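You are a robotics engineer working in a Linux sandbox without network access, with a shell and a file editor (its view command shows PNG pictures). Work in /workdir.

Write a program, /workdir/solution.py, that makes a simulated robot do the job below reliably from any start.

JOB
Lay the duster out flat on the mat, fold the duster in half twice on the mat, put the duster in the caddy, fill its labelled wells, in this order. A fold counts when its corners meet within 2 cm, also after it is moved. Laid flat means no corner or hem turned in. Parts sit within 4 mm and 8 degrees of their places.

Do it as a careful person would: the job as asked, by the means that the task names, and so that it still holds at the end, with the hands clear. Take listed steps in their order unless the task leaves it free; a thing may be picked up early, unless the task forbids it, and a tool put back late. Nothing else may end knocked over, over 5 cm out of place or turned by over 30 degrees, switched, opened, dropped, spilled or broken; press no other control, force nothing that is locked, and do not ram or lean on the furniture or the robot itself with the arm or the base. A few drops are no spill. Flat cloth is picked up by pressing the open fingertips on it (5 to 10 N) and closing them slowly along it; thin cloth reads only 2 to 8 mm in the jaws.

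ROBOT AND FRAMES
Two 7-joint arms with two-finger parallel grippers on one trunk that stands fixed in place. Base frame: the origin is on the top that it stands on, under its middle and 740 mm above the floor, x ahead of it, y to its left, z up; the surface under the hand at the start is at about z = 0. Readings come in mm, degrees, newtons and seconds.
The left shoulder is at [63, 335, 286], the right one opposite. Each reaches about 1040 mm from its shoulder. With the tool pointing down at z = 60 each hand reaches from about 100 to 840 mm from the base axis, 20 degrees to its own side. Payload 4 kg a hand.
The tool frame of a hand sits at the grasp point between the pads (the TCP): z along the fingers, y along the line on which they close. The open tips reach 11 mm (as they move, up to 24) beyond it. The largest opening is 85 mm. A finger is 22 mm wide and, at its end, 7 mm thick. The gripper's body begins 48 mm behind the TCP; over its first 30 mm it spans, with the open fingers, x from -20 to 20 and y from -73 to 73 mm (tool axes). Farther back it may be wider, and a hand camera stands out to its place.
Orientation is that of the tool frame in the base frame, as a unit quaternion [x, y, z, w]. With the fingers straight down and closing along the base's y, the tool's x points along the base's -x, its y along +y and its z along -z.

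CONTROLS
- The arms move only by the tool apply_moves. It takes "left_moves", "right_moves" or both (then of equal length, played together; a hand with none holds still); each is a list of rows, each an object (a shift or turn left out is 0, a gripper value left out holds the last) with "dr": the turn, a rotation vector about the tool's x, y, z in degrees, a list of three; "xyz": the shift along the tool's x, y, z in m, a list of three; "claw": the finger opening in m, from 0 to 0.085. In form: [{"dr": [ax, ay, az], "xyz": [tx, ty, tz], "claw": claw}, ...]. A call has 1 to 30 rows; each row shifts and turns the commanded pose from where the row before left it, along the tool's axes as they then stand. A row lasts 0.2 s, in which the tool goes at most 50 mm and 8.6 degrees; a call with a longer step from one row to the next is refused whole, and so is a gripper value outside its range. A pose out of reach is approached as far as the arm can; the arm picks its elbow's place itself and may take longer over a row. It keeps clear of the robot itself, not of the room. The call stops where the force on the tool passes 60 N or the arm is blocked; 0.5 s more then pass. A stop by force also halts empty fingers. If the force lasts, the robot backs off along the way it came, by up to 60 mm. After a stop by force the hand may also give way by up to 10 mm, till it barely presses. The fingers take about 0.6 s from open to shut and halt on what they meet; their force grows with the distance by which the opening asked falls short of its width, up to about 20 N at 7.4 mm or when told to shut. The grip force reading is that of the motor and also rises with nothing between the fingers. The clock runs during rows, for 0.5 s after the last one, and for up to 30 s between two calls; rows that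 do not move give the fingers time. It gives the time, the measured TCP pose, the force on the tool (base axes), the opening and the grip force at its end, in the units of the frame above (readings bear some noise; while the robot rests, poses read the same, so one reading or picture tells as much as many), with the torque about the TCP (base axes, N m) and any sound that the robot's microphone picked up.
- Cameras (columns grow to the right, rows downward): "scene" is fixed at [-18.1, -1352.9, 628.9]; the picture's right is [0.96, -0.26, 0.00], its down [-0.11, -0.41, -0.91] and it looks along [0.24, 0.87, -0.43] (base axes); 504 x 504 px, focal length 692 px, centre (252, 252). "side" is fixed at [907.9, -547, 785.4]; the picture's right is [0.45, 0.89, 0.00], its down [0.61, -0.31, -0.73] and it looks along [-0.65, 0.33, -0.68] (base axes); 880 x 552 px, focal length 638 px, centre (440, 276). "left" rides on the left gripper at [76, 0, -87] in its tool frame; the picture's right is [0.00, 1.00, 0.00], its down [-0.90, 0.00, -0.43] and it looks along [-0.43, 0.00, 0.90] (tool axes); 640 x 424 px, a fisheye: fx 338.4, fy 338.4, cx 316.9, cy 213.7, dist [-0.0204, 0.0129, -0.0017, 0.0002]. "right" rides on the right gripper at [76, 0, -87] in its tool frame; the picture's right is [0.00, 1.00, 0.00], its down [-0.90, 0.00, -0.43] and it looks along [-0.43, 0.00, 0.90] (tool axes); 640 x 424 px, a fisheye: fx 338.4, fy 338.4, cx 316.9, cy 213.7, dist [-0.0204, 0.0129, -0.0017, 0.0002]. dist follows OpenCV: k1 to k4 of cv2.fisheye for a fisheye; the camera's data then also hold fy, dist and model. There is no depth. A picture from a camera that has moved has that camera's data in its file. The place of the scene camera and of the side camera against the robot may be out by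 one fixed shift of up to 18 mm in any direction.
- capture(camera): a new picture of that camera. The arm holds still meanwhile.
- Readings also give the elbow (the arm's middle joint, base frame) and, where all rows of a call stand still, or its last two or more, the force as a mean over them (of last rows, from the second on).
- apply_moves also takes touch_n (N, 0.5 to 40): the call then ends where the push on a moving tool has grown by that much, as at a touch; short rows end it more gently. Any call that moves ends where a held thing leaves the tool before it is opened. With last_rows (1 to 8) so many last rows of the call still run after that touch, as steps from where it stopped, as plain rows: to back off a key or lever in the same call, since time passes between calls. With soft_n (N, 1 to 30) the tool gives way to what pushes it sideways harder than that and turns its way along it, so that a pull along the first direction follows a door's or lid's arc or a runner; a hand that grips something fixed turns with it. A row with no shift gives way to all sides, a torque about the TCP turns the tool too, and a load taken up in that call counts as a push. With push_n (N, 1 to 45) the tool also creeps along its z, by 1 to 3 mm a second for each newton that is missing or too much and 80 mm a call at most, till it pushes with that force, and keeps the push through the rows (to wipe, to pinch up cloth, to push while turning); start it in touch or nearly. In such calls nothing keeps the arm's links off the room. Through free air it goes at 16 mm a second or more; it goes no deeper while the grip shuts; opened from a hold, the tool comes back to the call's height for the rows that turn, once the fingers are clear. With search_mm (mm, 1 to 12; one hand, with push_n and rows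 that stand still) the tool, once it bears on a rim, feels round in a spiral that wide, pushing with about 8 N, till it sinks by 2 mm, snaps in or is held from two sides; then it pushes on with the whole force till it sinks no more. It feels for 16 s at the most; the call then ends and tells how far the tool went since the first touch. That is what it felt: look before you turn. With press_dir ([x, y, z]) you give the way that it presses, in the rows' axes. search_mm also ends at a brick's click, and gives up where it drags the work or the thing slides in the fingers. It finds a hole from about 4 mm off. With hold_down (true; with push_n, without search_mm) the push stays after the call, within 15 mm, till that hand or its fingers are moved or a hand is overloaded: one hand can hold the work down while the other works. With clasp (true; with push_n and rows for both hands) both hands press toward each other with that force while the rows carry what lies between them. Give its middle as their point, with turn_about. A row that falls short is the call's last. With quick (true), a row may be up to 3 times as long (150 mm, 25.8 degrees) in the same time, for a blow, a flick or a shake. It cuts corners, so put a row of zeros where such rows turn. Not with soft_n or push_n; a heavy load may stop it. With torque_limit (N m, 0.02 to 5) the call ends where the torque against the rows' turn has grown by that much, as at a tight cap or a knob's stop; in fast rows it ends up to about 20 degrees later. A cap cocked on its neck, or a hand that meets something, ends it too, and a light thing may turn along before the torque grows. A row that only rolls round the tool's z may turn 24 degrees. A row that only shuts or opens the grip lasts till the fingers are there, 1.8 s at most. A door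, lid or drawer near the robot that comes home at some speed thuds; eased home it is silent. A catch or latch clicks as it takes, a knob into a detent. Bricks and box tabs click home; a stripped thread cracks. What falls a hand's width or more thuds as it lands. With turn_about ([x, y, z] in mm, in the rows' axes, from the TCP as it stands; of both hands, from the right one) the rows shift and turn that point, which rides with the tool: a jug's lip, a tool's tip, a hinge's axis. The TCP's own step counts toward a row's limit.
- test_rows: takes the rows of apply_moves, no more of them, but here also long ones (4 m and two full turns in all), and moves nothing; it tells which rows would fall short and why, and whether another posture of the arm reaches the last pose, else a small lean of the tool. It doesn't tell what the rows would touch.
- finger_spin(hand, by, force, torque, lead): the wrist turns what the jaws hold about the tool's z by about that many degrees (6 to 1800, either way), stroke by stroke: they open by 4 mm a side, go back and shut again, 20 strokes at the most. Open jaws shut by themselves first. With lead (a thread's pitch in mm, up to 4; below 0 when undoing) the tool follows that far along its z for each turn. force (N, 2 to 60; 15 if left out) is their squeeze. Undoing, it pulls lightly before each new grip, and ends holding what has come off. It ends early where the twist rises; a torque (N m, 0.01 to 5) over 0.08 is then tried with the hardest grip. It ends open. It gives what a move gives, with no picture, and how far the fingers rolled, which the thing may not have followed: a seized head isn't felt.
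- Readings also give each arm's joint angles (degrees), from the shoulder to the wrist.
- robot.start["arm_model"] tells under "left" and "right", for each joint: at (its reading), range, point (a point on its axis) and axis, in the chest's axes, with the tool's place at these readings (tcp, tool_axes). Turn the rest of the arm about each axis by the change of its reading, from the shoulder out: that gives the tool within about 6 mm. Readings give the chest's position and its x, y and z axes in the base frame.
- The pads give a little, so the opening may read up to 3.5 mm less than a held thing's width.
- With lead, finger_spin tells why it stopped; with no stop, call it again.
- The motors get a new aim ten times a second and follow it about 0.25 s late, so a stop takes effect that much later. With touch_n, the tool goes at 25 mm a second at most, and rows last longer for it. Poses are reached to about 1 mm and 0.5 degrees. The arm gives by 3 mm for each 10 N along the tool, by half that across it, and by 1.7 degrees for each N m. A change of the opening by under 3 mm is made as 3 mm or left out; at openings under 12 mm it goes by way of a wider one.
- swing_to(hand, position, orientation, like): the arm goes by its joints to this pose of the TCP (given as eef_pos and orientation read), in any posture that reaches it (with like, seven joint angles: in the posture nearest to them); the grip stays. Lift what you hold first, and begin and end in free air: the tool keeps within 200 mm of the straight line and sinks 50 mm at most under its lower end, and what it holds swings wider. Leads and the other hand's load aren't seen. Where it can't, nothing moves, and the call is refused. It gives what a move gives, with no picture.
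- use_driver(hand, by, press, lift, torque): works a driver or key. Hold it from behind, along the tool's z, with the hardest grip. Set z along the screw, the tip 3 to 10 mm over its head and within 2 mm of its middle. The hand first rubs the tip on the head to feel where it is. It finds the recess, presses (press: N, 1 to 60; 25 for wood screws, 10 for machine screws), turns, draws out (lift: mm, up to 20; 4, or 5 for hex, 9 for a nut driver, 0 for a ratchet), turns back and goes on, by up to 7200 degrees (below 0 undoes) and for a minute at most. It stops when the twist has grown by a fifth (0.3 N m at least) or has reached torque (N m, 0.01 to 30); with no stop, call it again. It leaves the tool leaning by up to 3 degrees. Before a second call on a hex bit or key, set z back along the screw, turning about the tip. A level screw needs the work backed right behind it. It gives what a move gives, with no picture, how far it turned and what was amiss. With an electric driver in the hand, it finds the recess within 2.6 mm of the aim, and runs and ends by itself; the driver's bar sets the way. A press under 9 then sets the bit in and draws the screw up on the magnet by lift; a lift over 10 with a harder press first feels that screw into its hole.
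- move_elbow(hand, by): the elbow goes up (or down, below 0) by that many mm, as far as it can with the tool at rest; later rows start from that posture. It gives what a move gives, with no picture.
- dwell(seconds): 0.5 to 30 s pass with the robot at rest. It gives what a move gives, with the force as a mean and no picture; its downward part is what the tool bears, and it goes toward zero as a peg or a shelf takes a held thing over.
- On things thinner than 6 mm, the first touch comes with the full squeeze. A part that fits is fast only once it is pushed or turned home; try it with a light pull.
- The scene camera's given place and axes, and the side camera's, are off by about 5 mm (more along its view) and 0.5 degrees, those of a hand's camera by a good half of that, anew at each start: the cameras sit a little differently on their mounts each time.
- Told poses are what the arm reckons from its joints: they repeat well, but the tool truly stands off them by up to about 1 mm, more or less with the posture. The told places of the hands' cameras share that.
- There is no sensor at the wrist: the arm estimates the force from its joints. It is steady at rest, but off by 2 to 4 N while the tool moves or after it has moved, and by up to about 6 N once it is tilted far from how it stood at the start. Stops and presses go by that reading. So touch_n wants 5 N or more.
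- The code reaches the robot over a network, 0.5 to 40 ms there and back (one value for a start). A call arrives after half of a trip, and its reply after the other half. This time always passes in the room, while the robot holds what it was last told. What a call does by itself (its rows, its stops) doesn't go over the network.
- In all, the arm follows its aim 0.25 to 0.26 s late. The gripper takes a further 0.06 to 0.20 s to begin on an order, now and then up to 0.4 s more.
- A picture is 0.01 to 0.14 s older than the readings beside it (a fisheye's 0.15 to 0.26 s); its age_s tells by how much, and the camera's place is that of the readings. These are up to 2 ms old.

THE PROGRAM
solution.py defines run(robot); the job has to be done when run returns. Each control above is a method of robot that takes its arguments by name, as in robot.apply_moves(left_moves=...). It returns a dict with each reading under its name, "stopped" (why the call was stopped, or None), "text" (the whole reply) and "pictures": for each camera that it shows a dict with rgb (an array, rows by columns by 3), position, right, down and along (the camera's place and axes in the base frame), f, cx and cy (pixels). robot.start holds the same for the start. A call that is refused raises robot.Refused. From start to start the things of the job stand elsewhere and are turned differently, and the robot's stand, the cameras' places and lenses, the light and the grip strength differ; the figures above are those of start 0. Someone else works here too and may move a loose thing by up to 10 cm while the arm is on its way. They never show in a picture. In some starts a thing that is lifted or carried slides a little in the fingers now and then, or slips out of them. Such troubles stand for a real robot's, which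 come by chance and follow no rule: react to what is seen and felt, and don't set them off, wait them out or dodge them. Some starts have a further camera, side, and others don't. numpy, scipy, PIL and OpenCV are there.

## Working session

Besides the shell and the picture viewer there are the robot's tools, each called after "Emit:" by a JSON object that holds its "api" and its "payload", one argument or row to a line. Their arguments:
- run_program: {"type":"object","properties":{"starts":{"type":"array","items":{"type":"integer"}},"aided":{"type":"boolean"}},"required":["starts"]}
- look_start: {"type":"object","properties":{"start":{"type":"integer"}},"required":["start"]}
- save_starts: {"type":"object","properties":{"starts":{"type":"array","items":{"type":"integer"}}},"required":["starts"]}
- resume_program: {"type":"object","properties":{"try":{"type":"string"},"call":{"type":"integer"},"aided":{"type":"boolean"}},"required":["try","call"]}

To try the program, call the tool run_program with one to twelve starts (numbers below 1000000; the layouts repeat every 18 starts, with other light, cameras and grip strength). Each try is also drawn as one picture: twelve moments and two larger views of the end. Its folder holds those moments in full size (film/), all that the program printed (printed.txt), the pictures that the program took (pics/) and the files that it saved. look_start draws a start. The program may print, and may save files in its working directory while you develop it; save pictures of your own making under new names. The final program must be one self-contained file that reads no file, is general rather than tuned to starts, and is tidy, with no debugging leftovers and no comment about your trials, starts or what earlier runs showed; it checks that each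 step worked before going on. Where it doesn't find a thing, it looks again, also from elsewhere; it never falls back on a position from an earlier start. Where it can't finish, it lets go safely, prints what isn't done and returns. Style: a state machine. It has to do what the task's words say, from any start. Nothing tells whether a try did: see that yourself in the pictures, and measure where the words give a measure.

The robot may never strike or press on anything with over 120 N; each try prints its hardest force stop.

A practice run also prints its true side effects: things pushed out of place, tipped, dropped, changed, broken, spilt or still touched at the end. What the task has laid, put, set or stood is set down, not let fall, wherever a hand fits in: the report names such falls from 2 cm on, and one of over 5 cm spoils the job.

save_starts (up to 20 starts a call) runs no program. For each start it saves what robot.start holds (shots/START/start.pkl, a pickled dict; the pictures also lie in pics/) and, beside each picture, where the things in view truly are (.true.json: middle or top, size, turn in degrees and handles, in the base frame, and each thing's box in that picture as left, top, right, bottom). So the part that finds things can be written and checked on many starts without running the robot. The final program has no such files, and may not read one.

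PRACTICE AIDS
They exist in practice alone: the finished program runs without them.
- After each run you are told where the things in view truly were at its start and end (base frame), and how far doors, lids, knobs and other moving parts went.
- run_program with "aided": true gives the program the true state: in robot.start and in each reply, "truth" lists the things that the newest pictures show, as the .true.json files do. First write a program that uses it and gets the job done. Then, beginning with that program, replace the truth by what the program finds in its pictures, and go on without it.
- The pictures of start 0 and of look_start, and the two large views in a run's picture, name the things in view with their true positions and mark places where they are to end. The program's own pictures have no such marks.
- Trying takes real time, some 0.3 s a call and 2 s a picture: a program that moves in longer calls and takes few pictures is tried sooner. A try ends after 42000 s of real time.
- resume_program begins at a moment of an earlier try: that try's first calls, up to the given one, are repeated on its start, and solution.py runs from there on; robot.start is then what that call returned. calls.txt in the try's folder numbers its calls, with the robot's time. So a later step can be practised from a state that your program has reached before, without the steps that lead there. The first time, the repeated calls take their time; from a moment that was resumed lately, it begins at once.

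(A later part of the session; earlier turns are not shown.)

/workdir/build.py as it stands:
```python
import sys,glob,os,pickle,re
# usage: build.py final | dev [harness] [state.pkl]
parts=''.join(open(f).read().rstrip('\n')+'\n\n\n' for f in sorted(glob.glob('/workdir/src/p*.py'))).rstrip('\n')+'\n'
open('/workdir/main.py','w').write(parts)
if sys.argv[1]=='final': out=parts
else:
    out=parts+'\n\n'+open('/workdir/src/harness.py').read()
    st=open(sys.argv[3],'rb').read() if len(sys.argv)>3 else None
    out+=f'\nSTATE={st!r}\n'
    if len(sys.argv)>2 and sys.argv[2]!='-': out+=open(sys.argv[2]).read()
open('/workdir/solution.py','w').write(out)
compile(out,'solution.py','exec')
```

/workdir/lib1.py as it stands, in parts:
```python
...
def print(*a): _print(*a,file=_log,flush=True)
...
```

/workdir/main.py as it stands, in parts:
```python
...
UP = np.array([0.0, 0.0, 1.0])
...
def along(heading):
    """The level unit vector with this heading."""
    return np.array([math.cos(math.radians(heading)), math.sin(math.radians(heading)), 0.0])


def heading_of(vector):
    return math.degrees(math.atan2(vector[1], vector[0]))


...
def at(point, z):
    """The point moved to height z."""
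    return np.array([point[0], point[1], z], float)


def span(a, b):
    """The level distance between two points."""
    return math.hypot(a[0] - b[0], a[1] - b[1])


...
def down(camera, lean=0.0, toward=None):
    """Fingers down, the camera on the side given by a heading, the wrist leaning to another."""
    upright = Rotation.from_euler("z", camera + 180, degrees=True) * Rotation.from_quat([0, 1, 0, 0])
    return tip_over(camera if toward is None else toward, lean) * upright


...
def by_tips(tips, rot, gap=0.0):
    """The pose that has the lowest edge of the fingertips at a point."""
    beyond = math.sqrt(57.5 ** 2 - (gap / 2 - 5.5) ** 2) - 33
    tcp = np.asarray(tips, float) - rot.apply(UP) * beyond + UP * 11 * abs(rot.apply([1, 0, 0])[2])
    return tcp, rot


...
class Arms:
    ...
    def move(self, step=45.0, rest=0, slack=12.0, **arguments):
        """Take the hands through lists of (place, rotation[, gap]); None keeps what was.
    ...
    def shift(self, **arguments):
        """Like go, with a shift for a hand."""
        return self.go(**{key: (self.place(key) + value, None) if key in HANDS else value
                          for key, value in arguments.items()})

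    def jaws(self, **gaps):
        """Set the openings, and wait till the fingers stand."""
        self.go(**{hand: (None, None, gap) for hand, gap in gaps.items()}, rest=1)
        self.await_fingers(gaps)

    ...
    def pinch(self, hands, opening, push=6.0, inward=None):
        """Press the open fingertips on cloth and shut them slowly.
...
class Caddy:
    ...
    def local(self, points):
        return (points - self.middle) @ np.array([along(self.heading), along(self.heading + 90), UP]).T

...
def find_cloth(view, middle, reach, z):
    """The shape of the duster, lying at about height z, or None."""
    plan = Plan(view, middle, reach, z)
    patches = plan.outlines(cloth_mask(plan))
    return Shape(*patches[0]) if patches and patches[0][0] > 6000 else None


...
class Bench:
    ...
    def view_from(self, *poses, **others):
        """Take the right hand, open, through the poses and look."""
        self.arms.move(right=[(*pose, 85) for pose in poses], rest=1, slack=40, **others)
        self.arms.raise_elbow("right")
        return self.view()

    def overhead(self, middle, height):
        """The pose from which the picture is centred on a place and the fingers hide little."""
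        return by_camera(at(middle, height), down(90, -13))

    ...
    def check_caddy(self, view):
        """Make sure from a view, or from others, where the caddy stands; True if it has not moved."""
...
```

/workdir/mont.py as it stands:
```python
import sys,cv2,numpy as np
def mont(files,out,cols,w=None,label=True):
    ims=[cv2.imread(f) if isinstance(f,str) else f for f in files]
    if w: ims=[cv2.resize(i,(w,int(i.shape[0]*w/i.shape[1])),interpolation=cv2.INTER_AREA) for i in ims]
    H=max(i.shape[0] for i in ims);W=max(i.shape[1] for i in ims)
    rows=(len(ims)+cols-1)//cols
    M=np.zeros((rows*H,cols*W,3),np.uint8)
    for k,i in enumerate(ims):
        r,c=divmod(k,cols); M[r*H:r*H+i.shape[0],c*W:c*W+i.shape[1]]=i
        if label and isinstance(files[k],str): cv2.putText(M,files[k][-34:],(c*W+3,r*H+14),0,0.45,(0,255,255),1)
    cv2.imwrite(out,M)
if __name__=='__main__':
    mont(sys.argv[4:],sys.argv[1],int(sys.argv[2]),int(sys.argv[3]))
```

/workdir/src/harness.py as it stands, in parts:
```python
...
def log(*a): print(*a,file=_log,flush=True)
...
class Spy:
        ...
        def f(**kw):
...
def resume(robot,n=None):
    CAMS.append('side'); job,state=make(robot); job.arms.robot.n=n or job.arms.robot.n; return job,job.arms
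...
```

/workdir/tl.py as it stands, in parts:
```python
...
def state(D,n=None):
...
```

View /workdir/a.png

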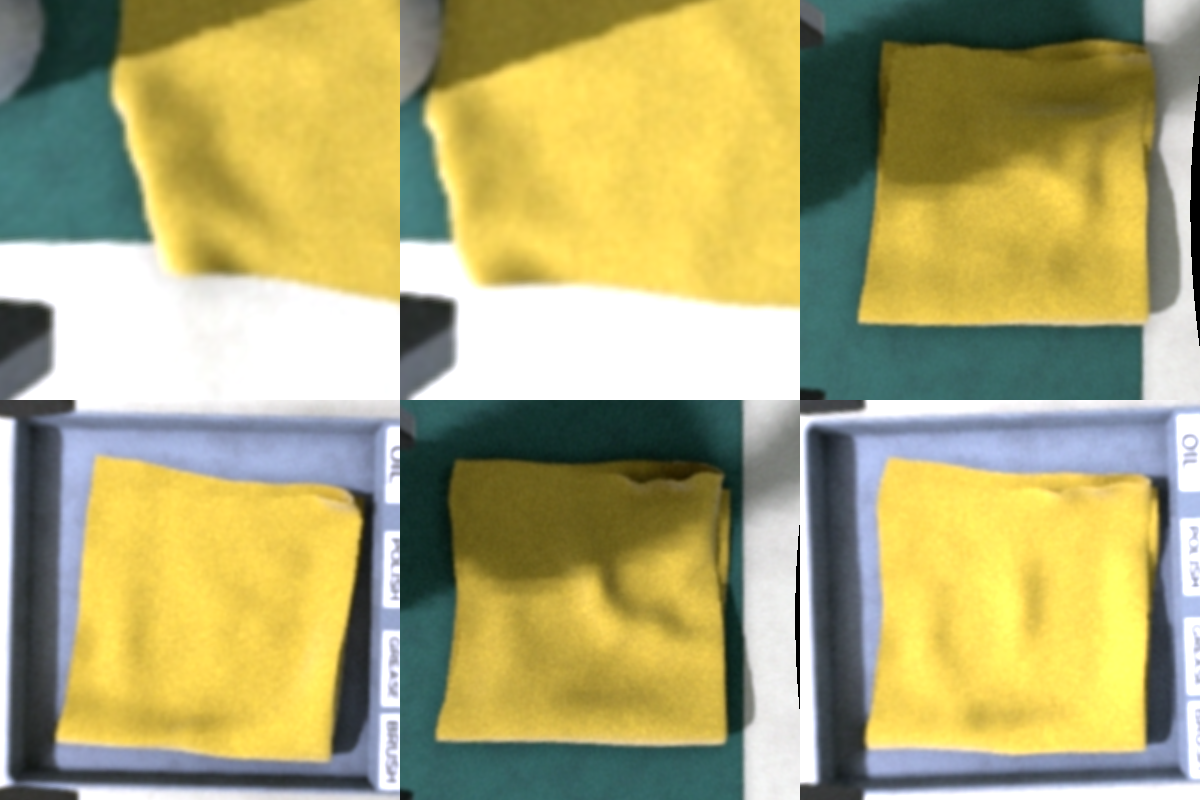

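```bash
cd /workdir && cat > x7.py <<'E'
SHARE=0.5
PATH=[(-190,1,115,20),(-130,0.1,125,25),(-40,0,120,25),(10,0,100,25),(50,0,60,25),(72,0,22,25)]
@guarded
def run(robot):
    job,arms=resume(robot); self=job
    corners=self.shape.corners
    self.check_caddy(self.view_from(self.overhead(self.caddy.place(-90, 130), 300)))
    caddy = self.caddy
    outward = heading_of(corners[2] - corners[1]) - 90
    place = at(corners[1] + (corners[2]-corners[1])*SHARE - along(outward) * 8, 0)
    rot = down(outward + 90, 12, outward)
    arms.move(right=[(*by_tips(place + UP * 70, rot, 48), 48), by_tips(place + UP * 14, rot, 48)])
    arms.pinch(["right"], 48, inward=-along(outward))
    def over_tray(ahead, left, z, lean):
        return by_tips(caddy.place(ahead, left, z), down(caddy.heading + 90, lean, caddy.heading))
    side = np.clip(caddy.local(place)[1] * 0.33, -60, 60)
    turn = np.clip(heading_of(caddy.place(-190, side) - place) / 3, -15, 15)
    arms.move(right=[by_tips(at(arms.place("right") + along(turn * 2.2) * 30, 80), down(90 + turn, 15, turn))],step=20)
    for a,k,z,l in PATH:
        arms.move(right=[over_tray(a,side*k+(SHARE-0.5)*176,z,l)],step=20); arms.robot.capture(camera='scene')
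    arms.jaws(right=25)
    arms.shift(right=along(caddy.heading) * 15 + UP * 80)
    view = self.view_from(self.overhead(caddy.place(0, 40), 330))
    find_cloth(view, caddy.middle, 250, 10)
E
python build.py dev x7.py runs/094_start7/state_115_put_in.pkl; cat > cl.sh <<'E'
R=${1:-$(ls runs | tail -1)}; grep -v -E 'joints allow|true' runs/$R/log.txt | sed -E 's/ +/ /g; s/\[ /[/g; s/, /,/g; s/J=\[[^]]*\]//; s/ open.*//; s/F=\[[^]]*\]//' | grep -v -E 'capture (scene|side)' | cut -c1-140
E
```

```text
(no output)
```

Emit:
{"api": "resume_program", "payload": {
  "try": "094_start7",
  "call": 115,
  "aided": true
}}

```text
start 7: the program ran to its end; ended at 270 s after 22 calls; force stops 0; side effects: none; picture: runs/095_start7/film.png
truly, at the start (base frame, mm): duster middle [437.0, -494.0, 17.0], its own corners [[291.0, -505.0, 12.0], [434.0, -647.0, 5.0], [551.0, -537.0, 5.0], [423.0, -349.0, 5.0]], 35% lying open; mat top [110.0, -103.0, 2.0], turned 45.0 degrees; caddy top [435.0, -493.0, 4.0], turned 44.0 degrees; caddy middle [463.0, -466.0, 13.0], turned -46.0 degrees; tool oil dropper middle [218.0, -432.0, 54.0], turned 139.0 degrees; polish tin middle [372.0, -196.0, 24.0], turned -146.0 degrees; grease stick middle [393.0, -261.0, 40.0], turned 37.0 degrees; round brush middle [272.0, -324.0, 53.0], turned -59.0 degrees; deep twenty-four socket middle [584.0, -682.0, 33.0], turned -57.0 degrees; spark plug socket middle [641.0, -624.0, 32.0], turned -66.0 degrees; short thirty-two socket middle [524.0, -744.0, 19.0], turned 151.0 degrees
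truly, at the end (base frame, mm): duster middle [443.0, -497.0, 8.0], its own corners [[316.0, -486.0, 7.0], [323.0, -491.0, 8.0], [331.0, -495.0, 12.0], [323.0, -488.0, 5.0]], 26% lying open; mat top [110.0, -103.0, 2.0], turned 45.0 degrees; caddy top [435.0, -493.0, 4.0], turned 44.0 degrees; caddy middle [463.0, -466.0, 13.0], turned -46.0 degrees; tool oil dropper middle [595.0, -143.0, 54.0], turned -10.0 degrees; polish tin middle [715.0, -325.0, 23.0], turned -144.0 degrees; grease stick middle [698.0, -244.0, 40.0], turned 22.0 degrees; round brush middle [649.0, -194.0, 53.0], turned -76.0 degrees; deep twenty-four socket middle [584.0, -682.0, 33.0], turned -57.0 degrees; spark plug socket middle [641.0, -624.0, 32.0], turned -66.0 degrees; short thirty-two socket middle [524.0, -744.0, 19.0], turned 151.0 degrees; drive adaptor middle [705.0, -565.0, 20.0], turned -58.0 degrees; tall socket extension middle [638.0, -740.0, 63.0], turned -75.0 degrees; deep twenty-seven socket middle [698.0, -679.0, 33.0], turned -60.0 degrees; deep eighteen socket middle [576.0, -797.0, 33.0], turned 165.0 degrees; short twenty-four socket middle [756.0, -619.0, 19.0], turned 175.0 degrees
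```

```bash
cd /workdir && sh cl.sh; R=$(ls runs | tail -1); ls runs/$R/pics/*.png | tr '\n' ' '
```

```text
#116 t=244.5 ap r [416.2 31.3 197.2]  gap=85.2  
 own [[-12,63,5],[-2,66,6],[-5,71,9],[-2,66,3]] D 11/12
#117 t=247.6 sw r [416.7 31. 196.9]  gap=85.2  
#118 capture right own [[-12,63,5],[-2,66,6],[-5,71,9],[-2,66,3]] D 11/12
#119 t=250.4 ap r [166.4 141.9 35.3]  gap=48.4  
#120 t=253.5 ap r [142.6 141.6 28.7]  gap=7.6  
 own [[-20,62,5],[-11,64,6],[-12,70,9],[-11,64,3]] D 11/12
#121 t=255.0 ap r [175.4 125.2 101.5]  gap=4.0  
 own [[33,69,5],[42,71,6],[45,77,8],[42,71,3]] D 14/15
#122 t=257.6 ap r [324. 18.2 137.6]  gap=4.0  
 own [[221,-45,7],[229,-44,7],[232,-40,9],[230,-45,3]] D 13/13
#124 t=259.9 ap r [384.3 -36.8 147.3]  gap=4.0  
 own [[284,-103,3],[293,-102,4],[295,-98,6],[294,-102,1]] D 12/12
#126 t=261.4 ap r [476. -45.6 141.8]  gap=4.0  
 own [[349,-123,1],[357,-121,7],[361,-117,17],[355,-120,1]] D 13/20
#128 t=262.6 ap r [524.2 -45.2 121.8]  gap=4.0  
 own [[416,-125,7],[425,-124,8],[433,-122,12],[423,-122,5]] D 17/17
#130 t=263.8 ap r [564.8 -46.8 81.8]  gap=4.0  
 own [[417,-124,7],[425,-124,8],[433,-121,12],[424,-122,5]] D 17/17
#132 t=265.1 ap r [587.5 -47.2 44. ]  gap=4.0  
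 own [[418,-125,7],[426,-124,8],[433,-121,12],[424,-122,5]] D 16/17
#134 t=266.2 ap r [588. -46.5 43.9]  gap=25.2  
 own [[416,-125,7],[425,-124,8],[433,-121,12],[423,-122,5]] D 17/18
#135 t=267.2 ap r [602.2 -46.7 124.8]  gap=25.2  
 own [[416,-125,7],[425,-124,8],[433,-121,12],[423,-122,5]] D 17/18
#136 t=269.5 ap r [506.6 -59.5 228.2]  gap=85.2  
#137 capture right own [[416,-125,7],[425,-124,8],[433,-121,12],[423,-122,5]] D 17/18
 cloth [[421,-125],[603,-147],[608,36],[438,46]] sides [183.4 183.3 170.9 172.4] area 0.244 blunt [14.2 12.8 18.4 30.5]
runs/095_start7/pics/144_right.png runs/095_start7/pics/147_right.png runs/095_start7/pics/153_scene.png runs/095_start7/pics/155_scene.png runs/095_start7/pics/157_scene.png runs/095_start7/pics/159_scene.png runs/095_start7/pics/161_scene.png runs/095_start7/pics/163_scene.png runs/095_start7/pics/167_right.png 
```

```bash
cd /workdir && sed -i 's/^PATH=.*/PATH=[(-260,1.3,170,15),(-170,0.7,215,15),(-70,0,215,15),(-60,0,180,15),(-20,0,140,20),(25,0,90,25),(55,0,52,25),(72,0,22,25)]/' x7.py && python build.py dev x7.py runs/094_start7/state_115_put_in.pkl
```

```text
(no output)
```

Emit:
{"api": "resume_program", "payload": {
  "try": "094_start7",
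  "call": 115,
  "aided": true
}}

```text
start 7: the program ran to its end; ended at 270 s after 26 calls; force stops 0; side effects: none; picture: runs/096_start7/film.png
truly, at the start (base frame, mm): duster middle [437.0, -494.0, 17.0], its own corners [[291.0, -505.0, 12.0], [434.0, -647.0, 5.0], [551.0, -537.0, 5.0], [423.0, -349.0, 5.0]], 35% lying open; mat top [110.0, -103.0, 2.0], turned 45.0 degrees; caddy top [435.0, -493.0, 4.0], turned 44.0 degrees; caddy middle [463.0, -466.0, 13.0], turned -46.0 degrees; tool oil dropper middle [218.0, -432.0, 54.0], turned 139.0 degrees; polish tin middle [372.0, -196.0, 24.0], turned -146.0 degrees; grease stick middle [393.0, -261.0, 40.0], turned 37.0 degrees; round brush middle [272.0, -324.0, 53.0], turned -59.0 degrees; deep twenty-four socket middle [584.0, -682.0, 33.0], turned -57.0 degrees; spark plug socket middle [641.0, -624.0, 32.0], turned -66.0 degrees; short thirty-two socket middle [524.0, -744.0, 19.0], turned 151.0 degrees
truly, at the end (base frame, mm): duster middle [421.0, -452.0, 20.0], its own corners [[356.0, -300.0, 1.0], [359.0, -307.0, 3.0], [355.0, -461.0, 16.0], [395.0, -488.0, 5.0]], 26% lying open; mat top [110.0, -103.0, 2.0], turned 45.0 degrees; caddy top [435.0, -493.0, 4.0], turned 44.0 degrees; caddy middle [463.0, -466.0, 13.0], turned -46.0 degrees; tool oil dropper middle [595.0, -143.0, 54.0], turned -10.0 degrees; polish tin middle [715.0, -325.0, 23.0], turned -144.0 degrees; grease stick middle [698.0, -244.0, 40.0], turned 22.0 degrees; round brush middle [649.0, -194.0, 53.0], turned -76.0 degrees; deep twenty-four socket middle [584.0, -682.0, 33.0], turned -57.0 degrees; spark plug socket middle [641.0, -624.0, 32.0], turned -66.0 degrees; short thirty-two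 socket middle [524.0, -744.0, 19.0], turned 151.0 degrees; drive adaptor middle [705.0, -565.0, 20.0], turned -58.0 degrees; tall socket extension middle [638.0, -740.0, 63.0], turned -75.0 degrees; deep twenty-seven socket middle [698.0, -679.0, 33.0], turned -60.0 degrees; deep eighteen socket middle [576.0, -797.0, 33.0], turned 165.0 degrees; short twenty-four socket middle [756.0, -619.0, 19.0], turned 175.0 degrees
```

```bash
cd /workdir && sh cl.sh | tail -n +5; R=$(ls runs | tail -1); python - <<E
from tl import *
fs=sorted(glob.glob('runs/$R/pics/*_scene.png')); out=[cv2.resize(np.clip(cv2.imread(f)[200:420,230:504]*1.5,0,255).astype(np.uint8),(390,313),interpolation=cv2.INTER_CUBIC) for f in fs]
mont(out,'a.png',4)
E
```

```text
#119 t=250.3 ap r [166.2 141.5 35. ]  gap=48.4  
#120 t=253.5 ap r [142.1 141.9 27.3]  gap=9.6  
 own [[-25,66,5],[-17,68,6],[-15,74,9],[-16,69,3]] D 13/14
#121 t=255.0 ap r [175.1 125.4 101.8]  gap=9.2  
 own [[20,78,5],[28,78,6],[42,78,11],[30,78,3]] D 22/23
#122 t=257.3 ap r [254.3 38.2 192.6]  gap=9.2  
 own [[156,1,3],[162,2,5],[211,18,19],[270,-27,1]] D 118/118
#124 t=259.0 ap r [343.1 -0.6 239.3]  gap=9.2  
 own [[263,49,1],[267,44,3],[299,-19,67],[369,-44,45]] D 141/148
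#126 t=260.9 ap r [443.1 -42.8 238.2]  gap=9.2  
 own [[310,31,1],[314,25,3],[394,-60,67],[445,-79,41]] D 175/179
#128 t=261.9 ap r [452.4 -43.8 203.1]  gap=9.2  
 own [[310,33,1],[313,28,3],[406,-61,31],[460,-75,6]] D 184/185
#130 t=263.2 ap r [495.3 -44.3 162.5]  gap=9.2  
 own [[308,31,1],[313,25,3],[414,-66,19],[467,-80,5]] D 194/194
#132 t=264.5 ap r [541.3 -44.9 112.3]  gap=9.2  
 own [[308,31,1],[313,25,3],[422,-84,16],[474,-71,5]] D 194/194
#134 t=265.7 ap r [571.6 -45.2 73.7]  gap=9.2  
 own [[309,32,1],[313,25,3],[424,-84,15],[474,-71,5]] D 194/194
#136 t=266.7 ap r [589.6 -45.7 44.7]  gap=9.2  
 own [[314,34,1],[320,32,3],[427,-79,16],[474,-70,5]] D 191/191
#138 t=267.8 ap r [589.2 -45.7 44.4]  gap=25.2  
 own [[313,35,1],[320,32,3],[426,-80,16],[474,-70,5]] D 192/192
#139 t=268.8 ap r [603.9 -45.7 123.7]  gap=25.2  
 own [[313,35,1],[320,32,3],[426,-80,16],[474,-71,5]] D 192/192
#140 t=270.3 ap r [507.3 -59.2 228.5]  gap=85.2  
#141 capture right own [[313,35,1],[320,32,3],[426,-80,16],[474,-71,5]] D 192/192
 cloth [[326,16],[551,-117],[594,-24],[381,72]] sides [260.9 103. 234.1 79. ] area 0.249 blunt [123. 54.1 47.4 45.6]
```

View /workdir/a.png

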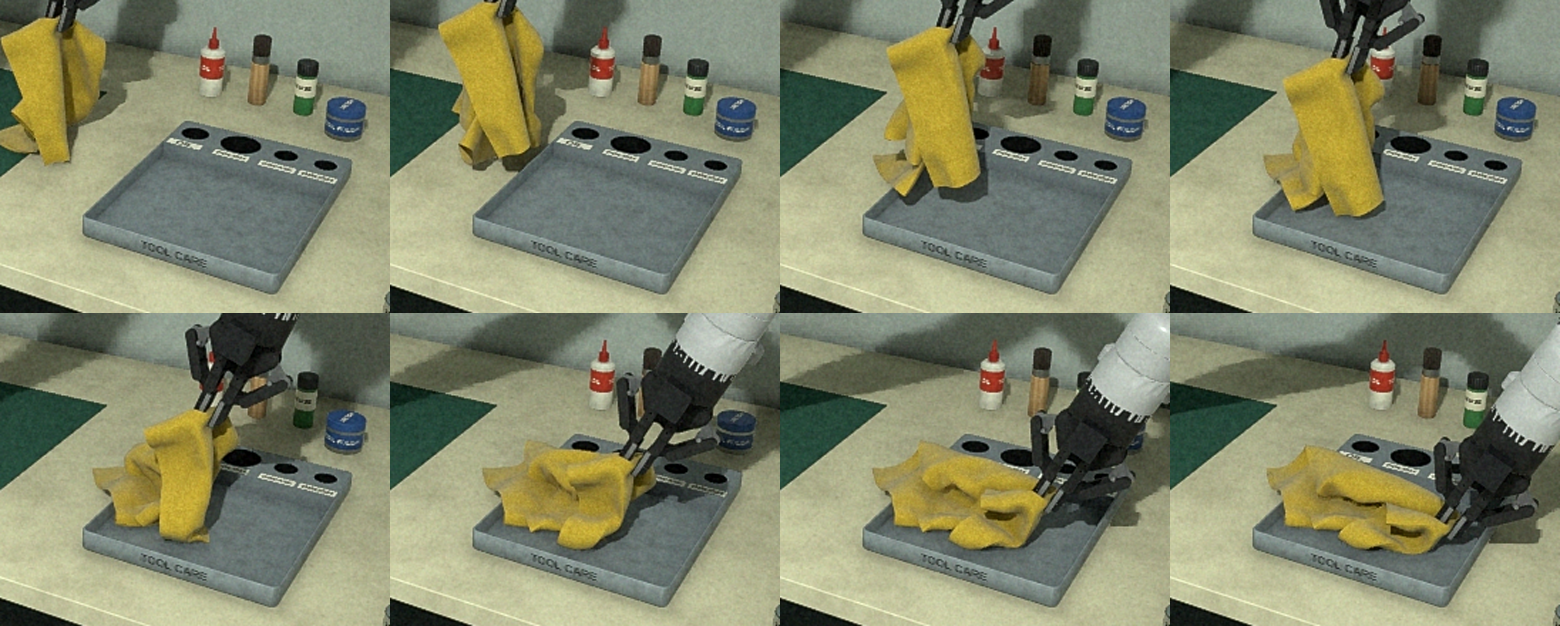

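```bash
cd /workdir && cat > x8.py <<'E'
PATH=[(-150,150,55,-60),(-90,90,65,-80),(-30,28,65,-90),(30,-34,55,-90),(72,-77,22,-90)]
@guarded
def run(robot):
    job,arms=resume(robot); self=job
    corners=self.shape.corners
    self.check_caddy(self.view_from(self.overhead(self.caddy.place(-90, 130), 300)))
    caddy = self.caddy
    outward = heading_of(corners[2] - corners[1]) - 90
    place = at(corners[2] - along(outward) * 10-along(outward+90)*20, 0)
    rot = down(outward + 90, 12, outward)
    arms.move(right=[(*by_tips(place + UP * 70, rot, 52), 52), by_tips(place + UP * 14, rot, 52)])
    arms.pinch(["right"], 52, inward=-along(outward))
    def over_tray(ahead, left, z, turn):
        return by_tips(caddy.place(ahead, left, z), down(caddy.heading + 90+turn, 20, caddy.heading+turn))
    arms.move(right=[by_tips(at(place+[30,-20,0],30),down(80,15,-10)),by_tips(at(place+[80,-75,0],40),down(60,18,-30))],step=20); arms.robot.capture(camera='scene')
    for p in PATH:
        arms.move(right=[over_tray(*p)],step=20); arms.robot.capture(camera='scene')
    arms.jaws(right=25)
    arms.shift(right=along(caddy.heading-90) * 15 + UP * 80); arms.robot.capture(camera='scene')
    view = self.view_from(self.overhead(caddy.place(0, 40), 330))
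    find_cloth(view, caddy.middle, 250, 10)
E
python build.py dev x8.py runs/094_start7/state_115_put_in.pkl; cat > scn.py <<'E'
from tl import *
import os
R=sorted(os.listdir('runs'))[-1]; x0=int(sys.argv[1]) if len(sys.argv)>1 else 230
fs=sorted(glob.glob(f'runs/{R}/pics/*_scene.png')); out=[cv2.resize(np.clip(cv2.imread(f)[220:420,x0:x0+274]*1.5,0,255).astype(np.uint8),(370,270),interpolation=cv2.INTER_CUBIC) for f in fs]
out.append(cv2.resize(cv2.imread(sorted(glob.glob(f'runs/{R}/pics/*_right.png'))[-1])[40:330,120:520],(370,270)))
mont(out,'a.png',4)
E
```

```text
(no output)
```

Emit:
{"api": "resume_program", "payload": {
  "try": "094_start7",
  "call": 115,
  "aided": true
}}

```text
start 7: the program ran to its end; ended at 269 s after 22 calls; force stops 0; side effects: none; picture: runs/097_start7/film.png
truly, at the start (base frame, mm): duster middle [437.0, -494.0, 17.0], its own corners [[291.0, -505.0, 12.0], [434.0, -647.0, 5.0], [551.0, -537.0, 5.0], [423.0, -349.0, 5.0]], 35% lying open; mat top [110.0, -103.0, 2.0], turned 45.0 degrees; caddy top [435.0, -493.0, 4.0], turned 44.0 degrees; caddy middle [463.0, -466.0, 13.0], turned -46.0 degrees; tool oil dropper middle [218.0, -432.0, 54.0], turned 139.0 degrees; polish tin middle [372.0, -196.0, 24.0], turned -146.0 degrees; grease stick middle [393.0, -261.0, 40.0], turned 37.0 degrees; round brush middle [272.0, -324.0, 53.0], turned -59.0 degrees; deep twenty-four socket middle [584.0, -682.0, 33.0], turned -57.0 degrees; spark plug socket middle [641.0, -624.0, 32.0], turned -66.0 degrees; short thirty-two socket middle [524.0, -744.0, 19.0], turned 151.0 degrees
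truly, at the end (base frame, mm): duster middle [421.0, -505.0, 9.0], its own corners [[420.0, -378.0, 6.0], [421.0, -385.0, 8.0], [423.0, -392.0, 11.0], [412.0, -385.0, 5.0]], 27% lying open; mat top [110.0, -103.0, 2.0], turned 45.0 degrees; caddy top [435.0, -493.0, 4.0], turned 44.0 degrees; caddy middle [463.0, -466.0, 13.0], turned -46.0 degrees; tool oil dropper middle [595.0, -143.0, 54.0], turned -10.0 degrees; polish tin middle [715.0, -325.0, 23.0], turned -144.0 degrees; grease stick middle [698.0, -244.0, 40.0], turned 22.0 degrees; round brush middle [649.0, -194.0, 53.0], turned -76.0 degrees; deep twenty-four socket middle [584.0, -682.0, 33.0], turned -57.0 degrees; spark plug socket middle [641.0, -624.0, 32.0], turned -66.0 degrees; short thirty-two socket middle [524.0, -744.0, 19.0], turned 151.0 degrees; drive adaptor middle [705.0, -565.0, 20.0], turned -58.0 degrees; tall socket extension middle [638.0, -740.0, 63.0], turned -75.0 degrees; deep twenty-seven socket middle [698.0, -679.0, 33.0], turned -60.0 degrees; deep eighteen socket middle [576.0, -797.0, 33.0], turned 165.0 degrees; short twenty-four socket middle [756.0, -619.0, 19.0], turned 175.0 degrees
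```

```bash
cd /workdir && sh cl.sh | tail -n +4; python scn.py 200
```

```text
#118 capture right own [[-12,63,5],[-2,66,6],[-5,71,9],[-2,66,3]] D 11/12
#119 t=250.4 ap r [163.4 217.4 34.8]  gap=52.4  
#120 t=253.7 ap r [137.5 216.6 27.2]  gap=4.0  
 own [[-11,57,5],[-3,59,6],[-6,65,8],[-2,60,3]] D 10/11
#121 t=255.8 ap r [247.9 138.3 61.5]  gap=4.0  
 own [[35,103,5],[44,102,6],[47,108,8],[45,100,3]] D 14/14
#123 t=257.8 ap r [363.6 101.4 77.2]  gap=4.0  
 own [[157,119,5],[165,116,6],[170,121,8],[166,114,3]] D 14/14
#125 t=259.4 ap r [419.4 38.5 88.3]  gap=3.6  
 own [[231,117,3],[238,112,5],[244,115,6],[237,110,1]] D 14/14
#127 t=260.9 ap r [477.2 -23.8 86.9]  gap=3.6  
 own [[304,95,3],[311,89,5],[317,91,6],[309,86,1]] D 14/14
#129 t=262.6 ap r [535.4 -87.5 78. ]  gap=3.6  
 own [[392,46,37],[395,40,36],[398,37,34],[391,35,35]] D 11/12
#131 t=264.0 ap r [577.6 -131. 44.7]  gap=3.6  
 own [[414,25,6],[420,20,8],[426,18,11],[413,14,5]] D 15/15
#133 t=265.4 ap r [577.2 -130.6 44.6]  gap=24.8  
 own [[414,25,6],[419,21,8],[426,18,11],[413,14,5]] D 15/15
#134 t=266.3 ap r [576.4 -145.7 125.1]  gap=24.8  
 own [[414,25,6],[419,21,8],[426,17,11],[413,14,5]] D 14/15
#136 t=269.4 ap r [508.5 -58.6 228.1]  gap=85.2  
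#137 capture right own [[414,25,6],[419,21,8],[426,17,11],[413,14,5]] D 14/15
 cloth [[413,-160],[602,-158],[595,19],[417,22]] sides [188.4 176.5 178.4 182.4] area 0.256 blunt [18.4 18.4 22.6 14.1]
```

View /workdir/a.png

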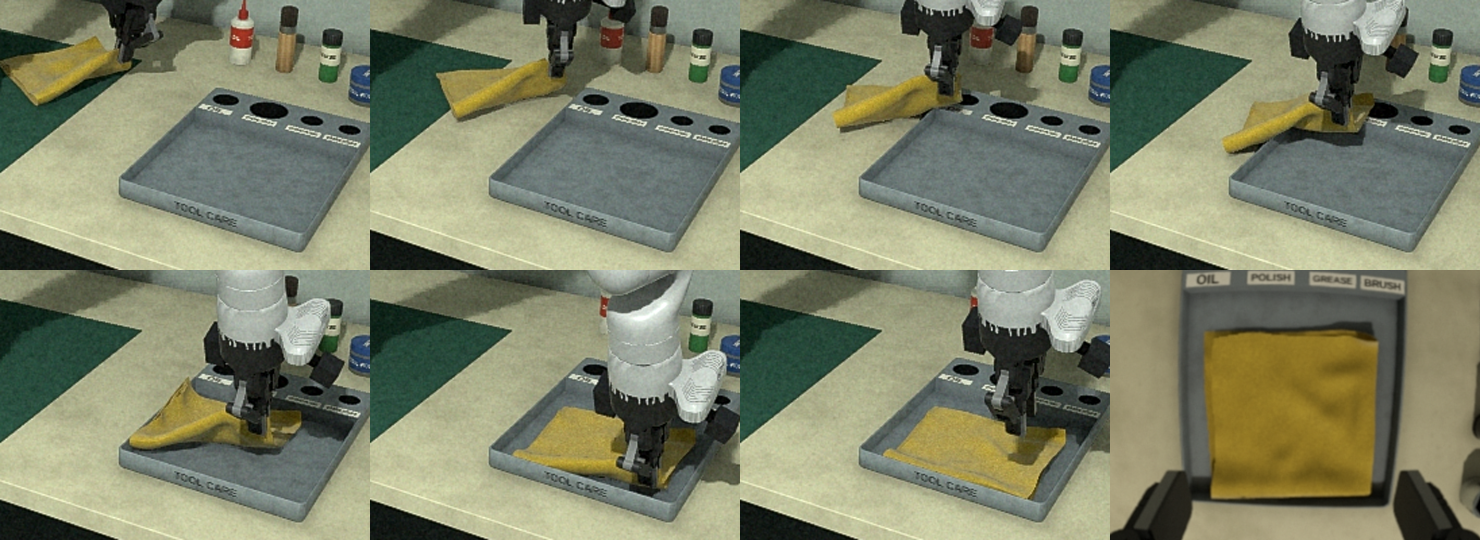

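```bash
cd /workdir && for r in 094_start0 094_start1 094_start2 094_start5 094_start6 094_start7 089_start3; do echo $r; awk '/== spread/{f=1} /== smooth/{f=0} f' runs/$r/log.txt | grep -E '^ +own| ap [lr]' | sed -E 's/ +/ /g; s/\[ /[/g; s/, /,/g; s/.*ap ([lr]).*gap=([0-9.]+).*/\1\2/; s/ D .*//' | tr '\n' ' ' | sed -E 's/own ([^ ]*)/\1\n/g' | tail -7 | head -4 | cut -c1-130; done
```

```text
094_start0
 l2.5 r2.5  [[383,-163,68],[590,-161,5],[585,1,5],[363,11,59]]
 l2.5 r2.5  [[307,-79,376],[346,-82,94],[346,262,103],[316,226,384]]
 l2.5 r2.5  [[74,-100,134],[322,-91,1],[308,266,1],[77,220,134]]
 l2.5 r2.5  [[-85,-113,5],[244,-125,3],[267,232,1],[-78,206,4]]
094_start1
 l2.3 r2.7  [[359,-168,70],[569,-196,5],[578,-34,5],[354,-4,59]]
 l2.3 r2.7  [[310,-78,376],[339,-106,97],[334,240,77],[315,221,384]]
 l2.3 r2.7  [[76,-101,134],[294,-40,1],[360,227,1],[76,217,135]]
 l2.3 r2.7  [[-83,-111,3],[226,-63,3],[270,229,1],[-74,210,6]]
094_start2
 l2.4  [[386,-219,5],[593,-230,5],[598,-69,5],[378,-37,5]]
 l2.4 r2.4  [[387,-223,69],[593,-230,5],[598,-69,5],[378,-40,62]]
 l2.4 r2.4  [[313,-88,381],[345,-88,95],[334,249,102],[313,222,381]]
 l2.4 r2.4  [[74,-100,133],[315,-97,1],[318,259,1],[71,218,135]]
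094_start5
 l2.4 r1.9  [[403,-99,68],[608,-98,5],[603,64,5],[381,76,58]]
 l2.4 r1.9  [[313,-86,382],[339,-87,95],[372,250,100],[320,218,381]]
 l2.4 r1.9  [[77,-100,134],[320,-91,1],[305,265,1],[80,216,132]]
 l2.4 r1.9  [[-78,-112,3],[245,-124,3],[268,233,1],[-74,208,3]]
094_start6
 l5.3  [[411,-202,5],[617,-177,5],[593,-18,5],[372,-31,5]]
 l2.3 r2.3  [[407,-192,70],[617,-177,5],[593,-18,5],[375,-28,56]]
 l2.3 r2.3  [[304,-71,391],[349,-79,95],[333,262,107],[316,227,377]]
 l2.3 r2.3  [[72,-93,141],[332,-87,1],[315,268,1],[78,223,129]]
094_start7
 l2.4 r2.4  [[407,-145,69],[613,-156,5],[619,5,5],[402,33,62]]
 l2.4 r2.4  [[315,-86,380],[343,-91,96],[329,254,93],[317,225,381]]
 l2.4 r2.4  [[75,-99,134],[322,-100,1],[326,257,1],[80,220,133]]
 l2.4 r2.4  [[-82,-113,3],[245,-120,3],[260,238,1],[-76,207,4]]
089_start3
 l2.4 r2.4  [[483,-177,69],[677,-107,5],[619,43,5],[405,-19,60]]
 l1.9 r2.4  [[305,-72,390],[360,-91,97],[379,256,94],[303,226,387]]
 l1.9 r2.4  [[72,-93,140],[314,-102,1],[343,254,1],[69,226,143]]
 l2.4 r2.4  [[-79,-115,3],[245,-107,3],[245,252,1],[-87,210,13]]
```

```bash
cd /workdir && awk '/== fill/{f=1} f' runs/094_start5/log.txt | grep -E '^==|^!!|^   [a-z]|^      true|stopped' | sed -E 's/ +/ /g; s/\[ /[/g; s/J=\[[^]]*\]//' | cut -c1-120 | head -75; cat runs/094_start5/printed.txt | head -5
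```

```text
== fill after call 123 rt=860 cpu=10
 standing 35 [348. 313.4 0. ] 0 0.55
 held 35 [1.8 0. 63.7] was [0.5 0. 62.1] tilt -0.6
 true tool oil dropper [400.9 228.4 72. ] tilt 0
 held 35 [1.7 0. 63.9] was [0.5 0. 62.1] tilt -0.4
 disc [401. 163.5 26. ] [399.9 164.1 26. ]
 true tool oil dropper [402.3 161.9 94. ] tilt 0
 held 35 [2.1 0. 63.1] was [0.5 0. 62.1] tilt -0.4
== fill after call 139 rt=882 cpu=11
 true tool oil dropper [402.3 161.9 58. ] tilt 0
 standing 52 [588.7 292. 0. ] 0 0.79
 held 52 [0.7 0. 46.4] was [-0.2 -0. 45.3] tilt -1.1
 true polish tin [463.2 239.7 42. ] tilt 0
 held 52 [1.4 0. 45.7] was [-0.2 -0. 45.3] tilt -1.7
 disc [464.9 165.9 26. ] [464.1 166.2 26. ]
 true polish tin [465.3 165.5 63. ] tilt 0
 held 52 [3.9 0. 44.4] was [-0.2 -0. 45.3] tilt -3.8
 true polish tin [540.9 263.8 39. ] tilt 4
 held 52 [3.9 0. 44.4] was [3.9 0. 44.4] tilt 0.0
== fill after call 155 rt=906 cpu=12
 true polish tin [541.6 264.5 23. ] tilt 0
 standing 52 [542.8 265.5 0. ] 0 0.71
 held 52 [2. 0. 44.5] was [0.9 -0. 45.8] tilt -3.2
 true polish tin [461. 239. 41.] tilt 0
 held 52 [1.8 0. 45. ] was [0.9 -0. 45.8] tilt -1.0
 disc [464.9 165.9 26. ] [464.4 166. 26. ]
 true polish tin [463.2 164.8 63. ] tilt 0
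 held 52 [-1.4 0. 76.8] was [0.9 -0. 45.8] tilt 1.0
 true polish tin [541.6 264.5 72. ] tilt 1
 held 52 [-2. 0. 77.1] was [-1.4 0. 76.8] tilt 0.4
== fill after call 171 rt=928 cpu=13
 true polish tin [553. 268.7 23. ] tilt 0
 standing 52 [554.1 270.2 0. ] 0 0.72
== fill after call 173 rt=929 cpu=13
 standing 52 [553.2 270.7 0. ] 0 0.7
 held 52 [-1.3 0. 47.2] was [0.2 -0. 46.4] tilt -1.0
 true polish tin [461. 240.4 41. ] tilt 1
 held 52 [-0.7 0. 46.8] was [0.2 -0. 46.4] tilt -1.7
 disc [464.9 165.9 26. ] [464.1 166.1 26. ]
 true polish tin [462.4 164. 63. ] tilt 0
 held 52 [-0.5 0. 76.2] was [0.2 -0. 46.4] tilt 0.0
 true polish tin [543.1 264.5 72. ] tilt 0
 held 52 [-3.3 0. 78.5] was [-0.5 0. 76.2] tilt 2.1
== fill after call 189 rt=951 cpu=14
 true polish tin [540.2 254.6 23. ] tilt 0
 standing 52 [540.9 257. 0. ] 0 0.76
 held 52 [-1.3 0. 45.8] was [0.2 0. 45.8] tilt -0.6
 true polish tin [461.7 239.7 41. ] tilt 0
 held 52 [1.8 0. 44.6] was [0.2 0. 45.8] tilt -0.6
 disc [464.9 165.9 26. ] [464.5 166.1 26. ]
 true polish tin [463.2 163.3 64. ] tilt 1
 held 52 [-1.2 0. 76. ] was [0.2 0. 45.8] tilt 1.5
 true polish tin [541.6 264.5 72. ] tilt 1
 held 52 [-3.3 0. 76.7] was [-1.2 0. 76. ] tilt 1.5
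== fill after call 205 rt=976 cpu=15
 true polish tin [550.1 260.2 23. ] tilt 0
 standing 52 [550.5 262.6 0. ] 0 0.73
 held 52 [1.7 0. 46.1] was [0.2 0. 46.6] tilt -2.8
 true polish tin [461. 239. 41.] tilt 0
 held 52 [-0.1 0. 47. ] was [0.2 0. 46.6] tilt -1.7
 disc [464.9 165.9 26. ] [464.4 166.2 26. ]
 true polish tin [463.2 164.8 63. ] tilt 0
 held 52 [-1.7 0. 76.5] was [0.2 0. 46.6] tilt 1.5
 true polish tin [541.6 264.5 71. ] tilt 2
 held 52 [-3.8 0. 77.9] was [-1.7 0. 76.5] tilt 1.5
== fill after call 222 rt=1000 cpu=16
 true polish tin [547.3 260.2 23. ] tilt 0
 standing 52 [547.1 263.6 0. ] 0 0.75
 held 52 [2.9 0. 45.2] was [-0.1 -0. 45.8] tilt -2.8
 true polish tin [462.4 240.4 41. ] tilt 0
 held 52 [0.8 0. 46.5] was [-0.1 -0. 45.8] tilt -1.1
 disc [464.9 165.9 26. ] [464.4 166.3 26. ]
 true polish tin [465.3 165.5 63. ] tilt 0
 held 52 [3.6 0. 44.9] was [-0.1 -0. 45.8] tilt -3.8
== fill after call 238 rt=1027 cpu=17
```

```bash
cd /workdir && awk '/== fill after call 155/{f=1} /== fill after call 171/{f=0} f' runs/094_start5/log.txt | grep -v 'joints allow'| sed -E 's/ +/ /g; s/\[ /[/g; s/J=\[[^]]*\]//; s/own.*//' | cut -c1-120; python - <<'E'
from tl import *
D='runs/094_start5'; s=state(D,155)
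ids=[int(f[-13:-10]) for f in sorted(glob.glob(D+'/pics/*_right.png'))]
sel=[i for i in ids if span(s.view(i).place,[540,190])<70 and s.view(i).place[2]<200]
print(sel,[np.round(s.view(i).place).tolist() for i in sel])
mont([cv2.resize(cv2.imread(f'{D}/pics/{i:03d}_right.png')[140:400,170:470],(390,338)) for i in sel[:8]],'a.png',4)
E
```

```text
== fill after call 155 rt=906 cpu=12
#156 t=311.9 ap r [586.1 241.8 157.5] F=[0.1 0.5 -1. ] gap=85.2  
#157 capture right 
 true polish tin [541.6 264.5 23. ] tilt 0
 standing 52 [542.8 265.5 0. ] 0 0.71
#158 t=313.0 ap r [542.7 263.1 155.2] F=[1. 0.4 -0.2] gap=72.5  
#159 t=318.7 ap r [542.8 263.9 47.2] F=[-0.3 0.7 -0.4] gap=72.5  
#160 t=319.4 ap r [541.5 263.9 45.8] F=[-1.1 0.5 0.7] gap=72.5  
#161 t=321.1 ap r [541.6 263.8 45.8] F=[-0.4 -0. 0. ] gap=52.8  
#162 capture right 
 held 52 [2. 0. 44.5] was [0.9 -0. 45.8] tilt -3.2
#163 t=323.7 ap r [460.8 239.4 64.1] F=[0.1 -0.5 -1.3] gap=52.8  
#164 capture right 
 true polish tin [461. 239. 41.] tilt 0
 held 52 [1.8 0. 45. ] was [0.9 -0. 45.8] tilt -1.0
 disc [464.9 165.9 26. ] [464.4 166. 26. ]
#165 t=326.3 ap r [463.8 164.7 86. ] F=[-0.3 0.1 -1. ] gap=52.8  
#166 capture right 
 true polish tin [463.2 164.8 63. ] tilt 0
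 held 52 [-1.4 0. 76.8] was [0.9 -0. 45.8] tilt 1.0
#167 t=328.9 ap r [541.2 263.8 94.3] F=[-0.9 -0.2 -2.9] gap=52.8  
#168 capture right 
 true polish tin [541.6 264.5 72. ] tilt 1
 held 52 [-2. 0. 77.1] was [-1.4 0. 76.8] tilt 0.4
#169 t=330.4 ap r [541.8 264.2 75.9] F=[-0.4 -1.1 -1.2] gap=52.8  
#170 t=331.8 ap r [541.8 264.3 76.1] F=[-0.6 -0.7 -0.2] gap=70.8  
#171 t=332.9 ap r [541.5 264.3 155.2] F=[1.2 -0.2 -1.5] gap=70.8  
[163, 178, 180, 195, 197, 215, 217, 232, 234, 250, 252, 265, 267, 269, 286] [[477.0, 169.0, 192.0], [539.0, 246.0, 154.0], [541.0, 172.0, 175.0], [538.0, 246.0, 153.0], [541.0, 171.0, 175.0], [538.0, 248.0, 154.0], [540.0, 171.0, 175.0], [538.0, 247.0, 153.0], [542.0, 171.0, 176.0], [538.0, 246.0, 154.0], [541.0, 172.0, 176.0], [605.0, 212.0, 135.0], [539.0, 246.0, 152.0], [541.0, 173.0, 175.0], [604.0, 174.0, 183.0]]
```

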